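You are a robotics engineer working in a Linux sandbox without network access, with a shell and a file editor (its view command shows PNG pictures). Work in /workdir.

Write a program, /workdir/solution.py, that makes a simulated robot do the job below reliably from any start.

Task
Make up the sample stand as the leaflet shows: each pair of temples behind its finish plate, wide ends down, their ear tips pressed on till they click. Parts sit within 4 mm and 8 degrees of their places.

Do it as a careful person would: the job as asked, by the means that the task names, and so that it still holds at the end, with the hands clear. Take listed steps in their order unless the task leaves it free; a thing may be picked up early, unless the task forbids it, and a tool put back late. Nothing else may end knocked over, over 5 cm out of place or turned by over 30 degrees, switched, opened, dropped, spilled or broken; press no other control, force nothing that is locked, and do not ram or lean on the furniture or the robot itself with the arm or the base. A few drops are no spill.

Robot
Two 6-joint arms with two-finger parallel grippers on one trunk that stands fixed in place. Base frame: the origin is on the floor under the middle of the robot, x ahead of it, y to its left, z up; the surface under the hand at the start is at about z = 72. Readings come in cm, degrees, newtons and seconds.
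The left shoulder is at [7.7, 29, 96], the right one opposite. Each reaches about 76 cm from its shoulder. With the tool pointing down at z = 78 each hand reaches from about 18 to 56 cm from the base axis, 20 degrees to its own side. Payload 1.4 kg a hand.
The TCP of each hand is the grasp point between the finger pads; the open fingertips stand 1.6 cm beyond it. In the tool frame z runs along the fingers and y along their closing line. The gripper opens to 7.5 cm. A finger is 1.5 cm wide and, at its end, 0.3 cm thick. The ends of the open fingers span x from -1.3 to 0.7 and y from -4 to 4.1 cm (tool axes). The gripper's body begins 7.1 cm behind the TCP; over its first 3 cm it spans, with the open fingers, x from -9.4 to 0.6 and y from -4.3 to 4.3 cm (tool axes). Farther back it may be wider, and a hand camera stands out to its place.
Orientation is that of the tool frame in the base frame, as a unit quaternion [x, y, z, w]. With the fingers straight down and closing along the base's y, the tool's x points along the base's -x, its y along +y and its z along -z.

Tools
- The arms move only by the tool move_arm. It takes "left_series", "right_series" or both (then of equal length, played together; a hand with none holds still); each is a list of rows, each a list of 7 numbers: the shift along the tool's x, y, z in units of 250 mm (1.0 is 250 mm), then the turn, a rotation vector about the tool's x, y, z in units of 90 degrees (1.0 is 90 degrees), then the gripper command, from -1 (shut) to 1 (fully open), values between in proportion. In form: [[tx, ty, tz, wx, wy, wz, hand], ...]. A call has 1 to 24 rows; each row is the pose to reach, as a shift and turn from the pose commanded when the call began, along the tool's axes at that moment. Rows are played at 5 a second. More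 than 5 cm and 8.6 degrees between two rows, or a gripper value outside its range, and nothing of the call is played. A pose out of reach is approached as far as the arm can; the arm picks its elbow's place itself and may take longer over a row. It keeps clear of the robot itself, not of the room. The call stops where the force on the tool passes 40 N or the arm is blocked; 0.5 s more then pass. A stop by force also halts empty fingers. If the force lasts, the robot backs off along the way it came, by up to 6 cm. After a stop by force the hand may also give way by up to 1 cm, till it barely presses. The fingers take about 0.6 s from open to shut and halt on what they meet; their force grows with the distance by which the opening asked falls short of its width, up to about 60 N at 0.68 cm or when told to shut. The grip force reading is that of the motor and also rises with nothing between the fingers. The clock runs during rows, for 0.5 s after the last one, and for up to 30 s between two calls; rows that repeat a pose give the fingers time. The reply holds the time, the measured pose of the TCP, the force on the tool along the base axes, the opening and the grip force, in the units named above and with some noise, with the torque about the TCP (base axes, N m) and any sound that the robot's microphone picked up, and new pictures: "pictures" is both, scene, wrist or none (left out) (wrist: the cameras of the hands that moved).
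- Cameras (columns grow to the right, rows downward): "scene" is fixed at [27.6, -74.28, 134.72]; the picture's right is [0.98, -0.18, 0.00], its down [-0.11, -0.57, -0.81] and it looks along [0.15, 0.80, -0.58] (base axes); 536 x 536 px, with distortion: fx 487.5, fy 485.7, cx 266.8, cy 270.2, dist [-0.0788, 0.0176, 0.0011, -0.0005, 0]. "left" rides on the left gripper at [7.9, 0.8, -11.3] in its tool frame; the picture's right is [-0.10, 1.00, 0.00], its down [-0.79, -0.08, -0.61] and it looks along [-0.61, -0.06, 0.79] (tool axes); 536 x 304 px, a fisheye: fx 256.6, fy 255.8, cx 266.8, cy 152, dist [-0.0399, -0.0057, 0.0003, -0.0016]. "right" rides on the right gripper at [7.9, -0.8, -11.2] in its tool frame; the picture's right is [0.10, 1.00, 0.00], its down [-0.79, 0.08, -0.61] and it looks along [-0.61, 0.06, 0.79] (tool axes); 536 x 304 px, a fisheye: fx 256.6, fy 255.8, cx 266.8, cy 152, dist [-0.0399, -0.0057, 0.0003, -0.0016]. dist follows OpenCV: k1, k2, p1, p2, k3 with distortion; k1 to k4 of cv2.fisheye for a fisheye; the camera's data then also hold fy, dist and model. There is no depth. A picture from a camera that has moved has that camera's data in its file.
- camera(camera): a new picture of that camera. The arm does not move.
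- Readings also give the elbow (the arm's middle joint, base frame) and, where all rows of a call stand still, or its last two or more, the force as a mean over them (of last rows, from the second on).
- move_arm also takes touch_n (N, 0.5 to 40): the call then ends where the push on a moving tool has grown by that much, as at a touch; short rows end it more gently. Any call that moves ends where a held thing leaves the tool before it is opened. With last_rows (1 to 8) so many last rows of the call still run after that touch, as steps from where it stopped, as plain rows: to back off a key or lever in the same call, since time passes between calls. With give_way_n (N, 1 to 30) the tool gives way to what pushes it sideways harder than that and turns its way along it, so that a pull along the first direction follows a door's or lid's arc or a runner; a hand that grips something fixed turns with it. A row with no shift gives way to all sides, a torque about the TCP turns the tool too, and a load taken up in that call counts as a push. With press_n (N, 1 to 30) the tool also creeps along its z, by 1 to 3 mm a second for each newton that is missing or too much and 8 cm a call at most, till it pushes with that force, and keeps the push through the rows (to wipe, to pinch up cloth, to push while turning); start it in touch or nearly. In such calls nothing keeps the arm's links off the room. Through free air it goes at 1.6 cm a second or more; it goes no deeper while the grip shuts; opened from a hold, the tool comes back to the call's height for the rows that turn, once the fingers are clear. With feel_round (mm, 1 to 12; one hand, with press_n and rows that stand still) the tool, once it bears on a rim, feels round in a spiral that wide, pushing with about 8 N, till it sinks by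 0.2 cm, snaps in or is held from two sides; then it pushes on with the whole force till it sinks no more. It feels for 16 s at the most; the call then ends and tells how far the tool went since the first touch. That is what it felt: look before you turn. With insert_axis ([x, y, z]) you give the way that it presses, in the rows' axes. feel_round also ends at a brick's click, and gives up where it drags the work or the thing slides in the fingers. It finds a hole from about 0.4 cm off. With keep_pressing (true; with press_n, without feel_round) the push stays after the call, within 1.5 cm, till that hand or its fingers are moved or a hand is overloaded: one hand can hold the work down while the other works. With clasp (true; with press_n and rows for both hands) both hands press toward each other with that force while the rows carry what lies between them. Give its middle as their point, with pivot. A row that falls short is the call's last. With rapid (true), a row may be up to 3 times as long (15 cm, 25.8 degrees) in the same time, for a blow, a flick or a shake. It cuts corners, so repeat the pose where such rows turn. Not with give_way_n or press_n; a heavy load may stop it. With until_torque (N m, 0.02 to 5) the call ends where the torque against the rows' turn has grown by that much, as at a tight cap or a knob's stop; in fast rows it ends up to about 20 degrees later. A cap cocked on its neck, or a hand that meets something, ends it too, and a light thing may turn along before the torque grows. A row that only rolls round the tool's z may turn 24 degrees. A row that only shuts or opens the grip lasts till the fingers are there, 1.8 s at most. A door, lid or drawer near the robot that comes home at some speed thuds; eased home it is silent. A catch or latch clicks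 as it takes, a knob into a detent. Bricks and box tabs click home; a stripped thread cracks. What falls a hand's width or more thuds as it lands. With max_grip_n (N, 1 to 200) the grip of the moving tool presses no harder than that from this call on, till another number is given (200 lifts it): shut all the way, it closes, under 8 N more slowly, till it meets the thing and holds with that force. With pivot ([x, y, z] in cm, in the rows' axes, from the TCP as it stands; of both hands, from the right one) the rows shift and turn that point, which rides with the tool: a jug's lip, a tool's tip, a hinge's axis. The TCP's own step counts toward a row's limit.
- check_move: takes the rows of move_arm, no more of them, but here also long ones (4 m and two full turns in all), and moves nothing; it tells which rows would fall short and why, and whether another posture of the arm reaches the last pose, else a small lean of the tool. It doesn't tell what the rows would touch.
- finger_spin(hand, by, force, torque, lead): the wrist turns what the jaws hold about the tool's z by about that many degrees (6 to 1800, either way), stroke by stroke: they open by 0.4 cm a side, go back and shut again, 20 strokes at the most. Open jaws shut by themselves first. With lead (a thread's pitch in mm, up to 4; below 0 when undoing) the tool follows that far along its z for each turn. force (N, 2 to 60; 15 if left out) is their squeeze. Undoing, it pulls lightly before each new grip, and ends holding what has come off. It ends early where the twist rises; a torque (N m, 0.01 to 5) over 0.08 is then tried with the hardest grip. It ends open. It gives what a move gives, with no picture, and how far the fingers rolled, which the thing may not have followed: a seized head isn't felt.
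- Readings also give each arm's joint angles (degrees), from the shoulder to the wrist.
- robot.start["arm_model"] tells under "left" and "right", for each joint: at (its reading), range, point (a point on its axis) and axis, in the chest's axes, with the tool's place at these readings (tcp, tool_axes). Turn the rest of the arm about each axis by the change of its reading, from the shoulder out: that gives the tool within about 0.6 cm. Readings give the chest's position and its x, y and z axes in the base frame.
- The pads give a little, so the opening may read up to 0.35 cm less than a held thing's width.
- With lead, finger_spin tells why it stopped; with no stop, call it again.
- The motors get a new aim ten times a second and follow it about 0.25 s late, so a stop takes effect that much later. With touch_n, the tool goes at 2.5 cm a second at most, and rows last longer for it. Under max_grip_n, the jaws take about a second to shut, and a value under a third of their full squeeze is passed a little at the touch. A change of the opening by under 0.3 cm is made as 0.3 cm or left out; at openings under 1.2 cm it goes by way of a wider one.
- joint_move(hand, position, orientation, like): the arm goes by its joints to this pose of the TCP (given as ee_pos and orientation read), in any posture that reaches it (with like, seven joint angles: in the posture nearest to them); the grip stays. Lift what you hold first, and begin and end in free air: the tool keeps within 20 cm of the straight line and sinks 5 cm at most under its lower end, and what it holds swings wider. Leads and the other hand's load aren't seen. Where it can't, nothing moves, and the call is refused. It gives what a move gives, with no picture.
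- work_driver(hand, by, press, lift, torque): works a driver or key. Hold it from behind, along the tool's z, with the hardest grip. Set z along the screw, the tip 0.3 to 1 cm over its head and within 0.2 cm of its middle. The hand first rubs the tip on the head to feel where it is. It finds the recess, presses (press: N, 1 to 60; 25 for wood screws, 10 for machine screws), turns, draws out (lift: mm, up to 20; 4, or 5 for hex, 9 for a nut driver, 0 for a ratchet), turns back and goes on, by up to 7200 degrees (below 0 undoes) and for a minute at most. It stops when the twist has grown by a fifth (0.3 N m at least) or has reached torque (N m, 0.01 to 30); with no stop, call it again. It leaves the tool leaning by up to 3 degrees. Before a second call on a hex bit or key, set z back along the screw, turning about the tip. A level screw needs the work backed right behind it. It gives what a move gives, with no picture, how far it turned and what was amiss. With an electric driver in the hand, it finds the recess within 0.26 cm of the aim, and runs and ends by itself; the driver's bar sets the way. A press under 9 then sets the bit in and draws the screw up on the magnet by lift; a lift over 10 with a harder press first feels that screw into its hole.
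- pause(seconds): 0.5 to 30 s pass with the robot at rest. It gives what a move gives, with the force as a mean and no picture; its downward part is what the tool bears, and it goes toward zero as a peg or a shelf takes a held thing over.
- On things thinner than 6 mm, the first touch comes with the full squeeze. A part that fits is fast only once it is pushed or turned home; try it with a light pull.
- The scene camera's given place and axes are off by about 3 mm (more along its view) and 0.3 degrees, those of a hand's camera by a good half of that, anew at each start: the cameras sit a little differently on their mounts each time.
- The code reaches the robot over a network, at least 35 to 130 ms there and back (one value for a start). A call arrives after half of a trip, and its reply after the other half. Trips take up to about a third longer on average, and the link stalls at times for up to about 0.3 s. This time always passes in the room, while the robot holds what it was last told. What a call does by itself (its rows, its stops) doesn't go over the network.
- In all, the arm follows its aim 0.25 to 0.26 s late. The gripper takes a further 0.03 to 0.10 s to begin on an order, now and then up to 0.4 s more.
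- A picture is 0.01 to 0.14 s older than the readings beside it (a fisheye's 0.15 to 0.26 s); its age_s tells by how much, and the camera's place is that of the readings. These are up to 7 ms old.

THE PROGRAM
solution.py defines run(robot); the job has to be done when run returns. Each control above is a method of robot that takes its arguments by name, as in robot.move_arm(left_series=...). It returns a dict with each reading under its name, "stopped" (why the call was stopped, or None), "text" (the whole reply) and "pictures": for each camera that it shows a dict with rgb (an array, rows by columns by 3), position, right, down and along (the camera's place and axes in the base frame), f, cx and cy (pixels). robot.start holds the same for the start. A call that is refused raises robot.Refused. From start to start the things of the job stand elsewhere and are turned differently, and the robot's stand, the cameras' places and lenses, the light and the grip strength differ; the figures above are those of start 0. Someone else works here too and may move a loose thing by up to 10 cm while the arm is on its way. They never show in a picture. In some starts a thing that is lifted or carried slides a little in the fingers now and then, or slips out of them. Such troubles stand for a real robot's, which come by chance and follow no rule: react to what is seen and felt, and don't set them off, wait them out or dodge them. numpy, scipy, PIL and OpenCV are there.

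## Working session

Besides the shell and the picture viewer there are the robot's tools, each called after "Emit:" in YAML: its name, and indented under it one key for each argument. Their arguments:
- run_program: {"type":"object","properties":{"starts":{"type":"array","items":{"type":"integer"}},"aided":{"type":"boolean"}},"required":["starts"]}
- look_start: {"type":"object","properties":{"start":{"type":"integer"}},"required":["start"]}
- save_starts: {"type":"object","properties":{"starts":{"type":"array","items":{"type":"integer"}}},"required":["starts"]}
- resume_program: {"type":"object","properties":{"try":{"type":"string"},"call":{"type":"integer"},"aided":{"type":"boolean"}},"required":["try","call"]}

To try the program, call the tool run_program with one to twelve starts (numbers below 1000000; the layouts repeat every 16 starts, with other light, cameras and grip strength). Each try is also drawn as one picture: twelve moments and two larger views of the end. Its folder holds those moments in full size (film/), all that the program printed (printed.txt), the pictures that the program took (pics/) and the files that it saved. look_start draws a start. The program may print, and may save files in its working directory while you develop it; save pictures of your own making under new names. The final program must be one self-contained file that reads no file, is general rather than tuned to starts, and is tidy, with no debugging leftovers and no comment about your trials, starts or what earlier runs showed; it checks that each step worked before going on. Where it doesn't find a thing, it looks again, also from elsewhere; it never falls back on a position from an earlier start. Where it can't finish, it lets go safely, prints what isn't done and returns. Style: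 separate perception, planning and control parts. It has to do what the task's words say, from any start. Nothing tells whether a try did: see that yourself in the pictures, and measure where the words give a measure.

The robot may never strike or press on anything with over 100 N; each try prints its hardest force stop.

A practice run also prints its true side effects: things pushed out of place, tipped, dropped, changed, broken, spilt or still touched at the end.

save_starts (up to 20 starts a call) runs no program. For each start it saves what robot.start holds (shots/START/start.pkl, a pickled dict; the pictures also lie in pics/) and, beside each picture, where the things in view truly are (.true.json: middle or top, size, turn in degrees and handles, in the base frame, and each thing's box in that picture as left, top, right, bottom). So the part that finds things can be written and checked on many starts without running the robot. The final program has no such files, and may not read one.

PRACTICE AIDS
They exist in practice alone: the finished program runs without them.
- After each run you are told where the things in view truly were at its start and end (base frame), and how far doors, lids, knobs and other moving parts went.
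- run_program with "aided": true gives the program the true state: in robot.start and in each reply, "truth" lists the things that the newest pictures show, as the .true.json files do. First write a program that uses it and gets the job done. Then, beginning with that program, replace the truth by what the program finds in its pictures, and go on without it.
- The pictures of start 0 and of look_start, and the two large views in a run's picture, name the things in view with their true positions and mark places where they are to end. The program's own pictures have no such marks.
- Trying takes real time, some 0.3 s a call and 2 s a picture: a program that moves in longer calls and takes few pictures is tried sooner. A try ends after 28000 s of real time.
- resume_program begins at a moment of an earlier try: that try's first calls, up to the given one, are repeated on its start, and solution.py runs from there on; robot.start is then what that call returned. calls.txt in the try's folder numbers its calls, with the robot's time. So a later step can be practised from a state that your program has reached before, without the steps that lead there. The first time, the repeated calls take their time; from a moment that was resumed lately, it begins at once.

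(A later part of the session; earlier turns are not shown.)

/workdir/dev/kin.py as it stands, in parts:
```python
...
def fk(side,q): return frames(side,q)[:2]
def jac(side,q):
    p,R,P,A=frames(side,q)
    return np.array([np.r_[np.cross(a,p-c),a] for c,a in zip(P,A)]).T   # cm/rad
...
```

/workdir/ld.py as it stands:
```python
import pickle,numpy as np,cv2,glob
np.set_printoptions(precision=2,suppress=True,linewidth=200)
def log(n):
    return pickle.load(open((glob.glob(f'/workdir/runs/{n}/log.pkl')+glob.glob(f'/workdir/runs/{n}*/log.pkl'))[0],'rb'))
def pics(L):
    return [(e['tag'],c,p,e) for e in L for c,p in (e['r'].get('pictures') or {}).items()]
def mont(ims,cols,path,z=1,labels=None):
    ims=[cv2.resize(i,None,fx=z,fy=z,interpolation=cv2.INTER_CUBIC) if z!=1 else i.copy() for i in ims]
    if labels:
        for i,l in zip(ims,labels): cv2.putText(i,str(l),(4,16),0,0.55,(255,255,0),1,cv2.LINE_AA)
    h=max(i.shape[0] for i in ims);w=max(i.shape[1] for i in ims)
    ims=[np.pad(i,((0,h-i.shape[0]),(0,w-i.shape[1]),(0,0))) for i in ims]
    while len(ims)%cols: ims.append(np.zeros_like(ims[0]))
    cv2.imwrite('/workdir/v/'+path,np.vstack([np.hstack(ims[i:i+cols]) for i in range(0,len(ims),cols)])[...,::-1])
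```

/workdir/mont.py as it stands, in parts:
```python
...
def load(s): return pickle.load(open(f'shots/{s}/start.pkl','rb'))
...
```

View /workdir/v/a.png

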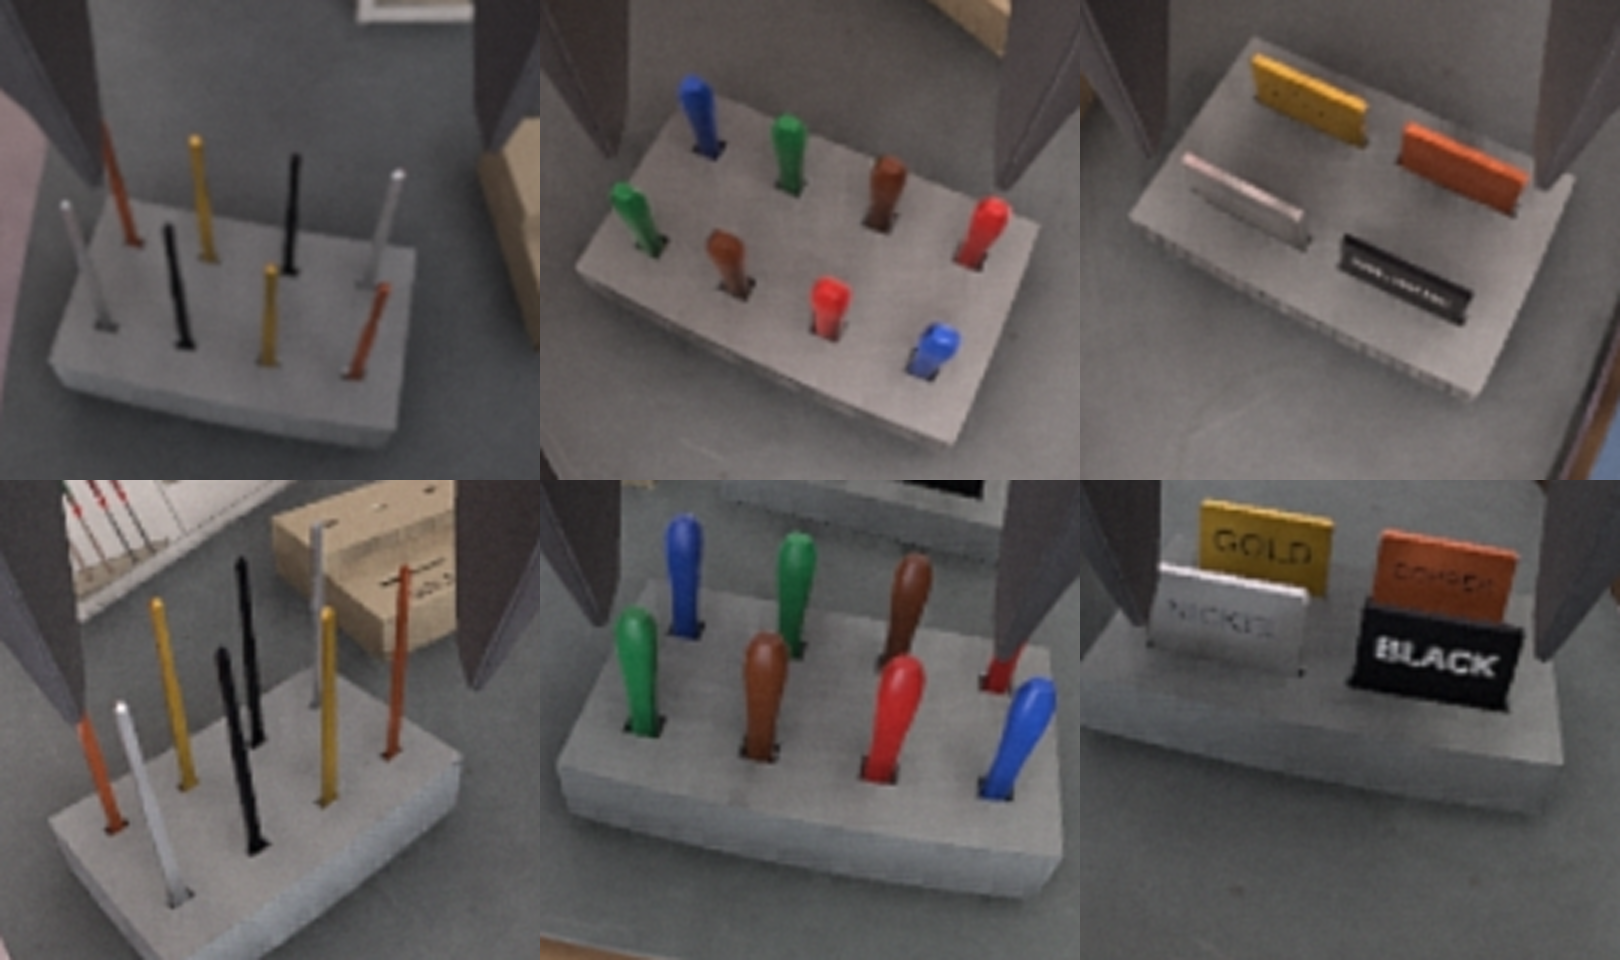

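```bash
mkdir -p /workdir/src && cd /workdir && cat > src/10_geometry.py <<'EOF'
"""Makes up the sample stand: temples, then ear tips, then finish plates.

Lengths are in cm, angles in degrees, poses are 4 x 4 matrices in the base frame.
"""
import itertools

import cv2
import numpy as np
from scipy.optimize import linear_sum_assignment
from scipy.spatial import ConvexHull
from scipy.spatial.transform import Rotation

# ======================================================================================
# Geometry and kinematics
# ======================================================================================

X, Y, Z = np.eye(3)
SIDES = ("left", "right")
MIRROR = {"left": -1, "right": 1}
JOINT_RANGE = np.array([[-148, 173], [-88, 118], [24, 175], [-88, 88], [2, 178], [-118, 118]], float)
UPPER_ARM = 26.4
FOREARM = np.array([24.5, 0, 6.0])
WRIST_LINK = 7.4
WRIST_TO_TCP = np.array([-4.4, 0, -16.63])
POINTING_DOWN = np.diag([-1.0, 1, -1])


def unit(v):
    return v / (np.linalg.norm(v, axis=-1, keepdims=True) + 1e-12)


def about(axis, degrees):
    """Rotation matrix about coordinate axis 0, 1 or 2."""
    c, s = np.cos(np.radians(degrees)), np.sin(np.radians(degrees))
    i, j = (axis + 1) % 3, (axis + 2) % 3
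    m = np.eye(3)
    m[i, i], m[i, j], m[j, i], m[j, j] = c, -s, s, c
    return m


def turn(vector):
    return cv2.Rodrigues(np.radians(np.asarray(vector, float)))[0]


def turn_of(matrix):
    return Rotation.from_matrix(matrix[:3, :3]).as_rotvec(degrees=True)


def pose(position=(0, 0, 0), rotation=None):
    m = np.eye(4)
    m[:3, 3] = position
    if rotation is not None:
        m[:3, :3] = rotation
    return m


def inverse(m):
    return pose(-m[:3, 3] @ m[:3, :3], m[:3, :3].T)


def apply(m, points):
    return np.asarray(points, float) @ m[:3, :3].T + m[:3, 3]


def raised(m, height):
    return pose(height * Z) @ m


def heading(m):
    return np.degrees(np.arctan2(m[1, 0], m[0, 0]))


def corners(low, high):
    return np.array(list(itertools.product(*zip(low, high))), float)


def shoulder(side):
    return np.array([6, -30.0 * MIRROR[side], 96])


def chain(side, q):
    """The tool's pose, and a point on and the direction of each joint's axis."""
    s = MIRROR[side]
    r1 = about(2, s * q[0])
    r2 = r1 @ about(1, q[1])
    r3 = r2 @ about(1, q[2] - 90)
    r4 = r3 @ about(1, q[3] - 90)
    r6 = r4 @ about(0, -s * (q[4] - 90)) @ about(2, -s * q[5])
    base = shoulder(side)
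    upper = base + 2 * r1[:, 0]
    elbow = upper + UPPER_ARM * r2[:, 2]
    fore = elbow + r3 @ FOREARM
    wrist = fore - WRIST_LINK * r4[:, 2]
    tool = pose(wrist + r6 @ WRIST_TO_TCP, r6 @ POINTING_DOWN)
    axes = [s * Z, r1[:, 1], r1[:, 1], r1[:, 1], -s * r4[:, 0], -s * r6[:, 2]]
    return tool, np.array([base, upper, elbow, fore, wrist, wrist]), np.array(axes)


def forward(side, q):
    return chain(side, q)[0]


def jacobian(side, q, point):
    """Shift (cm) of a point of the tool, and the tool's turn, for a degree at each joint."""
    _, points, axes = chain(side, q)
    return np.vstack([np.radians(np.cross(axes, point - points)).T, axes.T])


def joints_for(side, tool):
    """Joint angles that give this pose of the tool, or None beyond the arm's length."""
    s = MIRROR[side]
    r6 = tool[:3, :3] @ POINTING_DOWN
    wrist = tool[:3, 3] - r6 @ WRIST_TO_TCP - shoulder(side)
    swing = np.degrees(np.arctan2(wrist[1], wrist[0]))
    m = about(2, -swing) @ r6
    lean = np.arctan2(m[0, 2], m[2, 2])
    out = np.hypot(wrist[0], wrist[1]) + WRIST_LINK * np.sin(lean) - 2
    up = wrist[2] + WRIST_LINK * np.cos(lean)
    fore = np.linalg.norm(FOREARM)
    cosine = (out ** 2 + up ** 2 - UPPER_ARM ** 2 - fore ** 2) / (2 * UPPER_ARM * fore)
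    if abs(cosine) > 1:
        return None
    bend = np.arccos(cosine)
    q2 = np.degrees(np.arctan2(out, up) - np.arctan2(fore * np.sin(bend), UPPER_ARM + fore * cosine))
    q3 = np.degrees(bend + np.arctan2(FOREARM[2], FOREARM[0]))
    q5 = 90 + s * np.degrees(np.arcsin(np.clip(m[1, 2], -1, 1)))
    q6 = -s * np.degrees(np.arctan2(m[1, 0], m[1, 1]))
    return np.array([s * swing, q2, q3, np.degrees(lean) - q2 - q3 + 180, q5, q6])


def joint_room(q):
    """Degrees left to the nearest joint limit."""
    return -np.inf if q is None else min((q - JOINT_RANGE[:, 0]).min(), (JOINT_RANGE[:, 1] - q).min())


def gripper_pieces(opening):
    """The gripper as convex pieces (their corners) in the tool frame."""
    pieces = []
    for s in (1, -1):
        def ring(back, z, thickness):
            return [(x, s * (opening / 2 + y), z) for x in (back, 0.6) for y in (0, thickness)]
        rings = [ring(-0.55, 1.6, 0.17), ring(-2.2, 0, 0.37), ring(-5.3, -3, 1.3),
                 ring(-9.7, -4.6, 1.9) + ring(-9.7, -6, 2.2)]
        pieces += [np.array(a + b) for a, b in zip(rings, rings[1:])]
    return pieces + [corners((-10, -4.3, -8.3), (0.6, 4.3, -6)), corners((-7.4, -3, -20), (-1.4, 3, -8.3)),
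                     corners((6.4, -2.4, -13.5), (9.6, 2.4, -9.8)), corners((-2, -1.5, -13), (7, 1.5, -11))]

EOF
python3 - <<'EOF'
import sys;sys.path.insert(0,'/workdir/dev')
exec(open('/workdir/src/10_geometry.py').read())
import kin
q=np.array([20,30,80,50,70,33.])
for s in SIDES:
    T=forward(s,q);p,R=kin.fk(s,q);print(abs(T[:3,3]-p).max(),abs(T[:3,:3]-R).max(),joints_for(s,T)-q, abs(jacobian(s,q,p)[:3]-np.radians(kin.jac(s,q)[:3])).max())
import pickle
s=pickle.load(open('/workdir/shots/3/start.pkl','rb'))
for c in s['pictures']: print({k:(np.array(v).tolist() if k!='rgb' else v.shape) for k,v in s['pictures'][c].items()})
for n in (3,4,5,33):
  s=pickle.load(open(f'/workdir/shots/{n}/start.pkl','rb'))
  for c in SIDES:
    p=s['pictures'][c];T=pose(s[c+'_ee_pos'],Rotation.from_quat(s[c+'_orientation']).as_matrix())
    M=inverse(T)@pose(p['position'],np.c_[p['right'],p['down'],p['along']]);print(n,c,M[:3,3].round(3),turn_of(M).round(2),p['f'])
EOF
```

```text
0.0 0.0 [-3.55271368e-15  3.55271368e-15 -1.42108547e-14  0.00000000e+00
  0.00000000e+00  0.00000000e+00] 0.0
0.0 0.0 [-3.55271368e-15  3.55271368e-15 -1.42108547e-14  0.00000000e+00
  0.00000000e+00  0.00000000e+00] 0.0
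{'position': [2.28, 56.0, 194.86], 'right': [-0.8386, -0.5448, 0.0], 'down': [-0.4625, 0.7118, -0.5286], 'along': [0.288, -0.4433, -0.8488], 'f': 655.9, 'cx': 266.8, 'cy': 270.2, 'fy': 653.5, 'dist': [-0.0788, 0.0176, 0.0011, -0.0005, 0.0], 'model': 'radial', 'age_s': 0.09, 'rgb': (536, 536, 3)}
{'position': [25.26, -51.82, 105.92], 'right': [-0.0844, 0.9963, -0.0165], 'down': [0.7844, 0.0767, 0.6156], 'along': [0.6145, 0.039, -0.788], 'f': 256.6, 'cx': 266.8, 'cy': 152.0, 'fy': 255.8, 'dist': [-0.0399, -0.0057, 0.0003, -0.0016], 'model': 'fisheye', 'age_s': 0.204, 'rgb': (304, 536, 3)}
{'position': [28.14, 16.72, 105.78], 'right': [0.1095, 0.994, 0.0016], 'down': [0.7828, -0.0872, 0.6162], 'along': [0.6126, -0.0663, -0.7876], 'f': 256.6, 'cx': 266.8, 'cy': 152.0, 'fy': 255.8, 'dist': [-0.0399, -0.0057, 0.0003, -0.0016], 'model': 'fisheye', 'age_s': 0.226, 'rgb': (304, 536, 3)}
3 left [  7.935   0.767 -11.23 ] [-28.46 -31.47  91.74] 256.6
3 right [  7.893  -0.841 -11.236] [-30.57 -27.7   81.05] 256.6
4 left [  7.904   0.754 -11.246] [-28.42 -31.22  91.76] 256.6
4 right [  7.875  -0.798 -11.231] [-30.6  -27.65  81.2 ] 256.6
5 left [  7.856   0.777 -11.217] [-28.42 -31.55  91.8 ] 256.6
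5 right [  7.912  -0.752 -11.209] [-30.56 -27.79  81.04] 256.6
33 left [  7.918   0.79  -11.253] [-28.47 -31.47  91.68] 256.6
33 right [  7.929  -0.74  -11.219] [-30.59 -27.92  81.12] 256.6
```

```bash
cd /workdir && python3 - <<'EOF'
exec(open('/workdir/src/10_geometry.py').read())
from ld import *
np.set_printoptions(precision=3)
M={s:[] for s in SIDES}
for n in (2,22,8,25,11,31):
  for t,c,p,e in pics(log('009_start%d'%n)):
    if c in SIDES and t!='grip':
      r=e['r'];T=pose(r[c+'_ee_pos'],Rotation.from_quat(r[c+'_orientation']).as_matrix())
      m=inverse(T)@pose(p['position'],np.c_[p['right'],p['down'],p['along']]);M[c].append(np.r_[m[:3,3],turn_of(m)])
for s in SIDES: print(s,np.mean(M[s],0),np.std(M[s],0))
EOF
cat > src/05_task.py <<'EOF'
EOF
cat > src/20_vision.py <<'EOF'
# ======================================================================================
# Perception: pictures, shapes and their edges
# ======================================================================================

CAMERA_MOUNT = {"left": pose((7.90, 0.78, -11.24), turn((-28.44, -31.40, 91.75))),
                "right": pose((7.90, -0.78, -11.24), turn((-30.60, -27.78, 81.10)))}


class Picture:
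    """A picture with its lens. Colours are kept as logarithms: brightness, redness and blueness."""

    def __init__(self, name, data):
        self.name = name
        self.rgb = np.asarray(data["rgb"])
        u, _, v = np.linalg.svd(np.column_stack([data["right"], data["down"], data["along"]]))
        self.stated_pose = pose(data["position"], u @ v)
        self.focal = np.array([data["f"], data["fy"]])
        self.centre = np.array([data["cx"], data["cy"]])
        self.distortion = np.array(data["dist"])
        self.fisheye = data["model"] == "fisheye"
        smooth = cv2.GaussianBlur(self.rgb.astype(np.float32), (0, 0), 0.55)
        red, green, blue = np.moveaxis(np.log(smooth + 18), 2, 0)
        self.colours = np.dstack([np.log(smooth.mean(2) + 18), red - green, blue - green])
        self.grey = np.array([4.6, 0, 0])

    def project(self, points):
        """Pixels of points given in the camera's frame."""
        k = self.distortion
        if self.fisheye:
            radius = np.hypot(points[..., 0], points[..., 1]) + 1e-9
            angle = np.minimum(np.arctan2(radius, points[..., 2]), 1.4)
            plane = points[..., :2] * (angle * np.polyval([*k[::-1], 1], angle ** 2) / radius)[..., None]
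        else:
            x, y = np.moveaxis(np.clip(points[..., :2] / np.maximum(points[..., 2:], 1e-3), -2, 2), -1, 0)
            r2 = x * x + y * y
            gain = 1 + r2 * (k[0] + r2 * (k[1] + r2 * k[4]))
            plane = np.stack([x * gain + 2 * k[2] * x * y + k[3] * (r2 + 2 * x * x),
                              y * gain + 2 * k[3] * x * y + k[2] * (r2 + 2 * y * y)], -1)
        return plane * self.focal + self.centre

    def inside(self, pixels, margin=3):
        size = np.array(self.rgb.shape[1::-1])
        within = ((pixels >= margin) & (pixels <= size - 1 - margin)).all(-1)
        if self.fisheye:
            within &= np.linalg.norm(pixels - self.centre, axis=-1) < 1.01 * self.focal[0] - margin
        return within

    def at(self, pixels):
        """Colours at any array of pixels, relative to the table's grey."""
        flat = np.ascontiguousarray(pixels, np.float32).reshape(len(pixels), -1, 2)
        values = cv2.remap(self.colours, flat, None, cv2.INTER_LINEAR, borderMode=cv2.BORDER_REPLICATE)
        return values.reshape(*pixels.shape[:-1], 3) - self.grey.astype(np.float32)
EOF
```

```text
left [  7.899   0.764 -11.244 -28.462 -31.375  91.788] [0.025 0.033 0.018 0.067 0.084 0.059]
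right [  7.892  -0.78  -11.213 -30.581 -27.734  81.116] [0.031 0.024 0.017 0.078 0.072 0.055]
```

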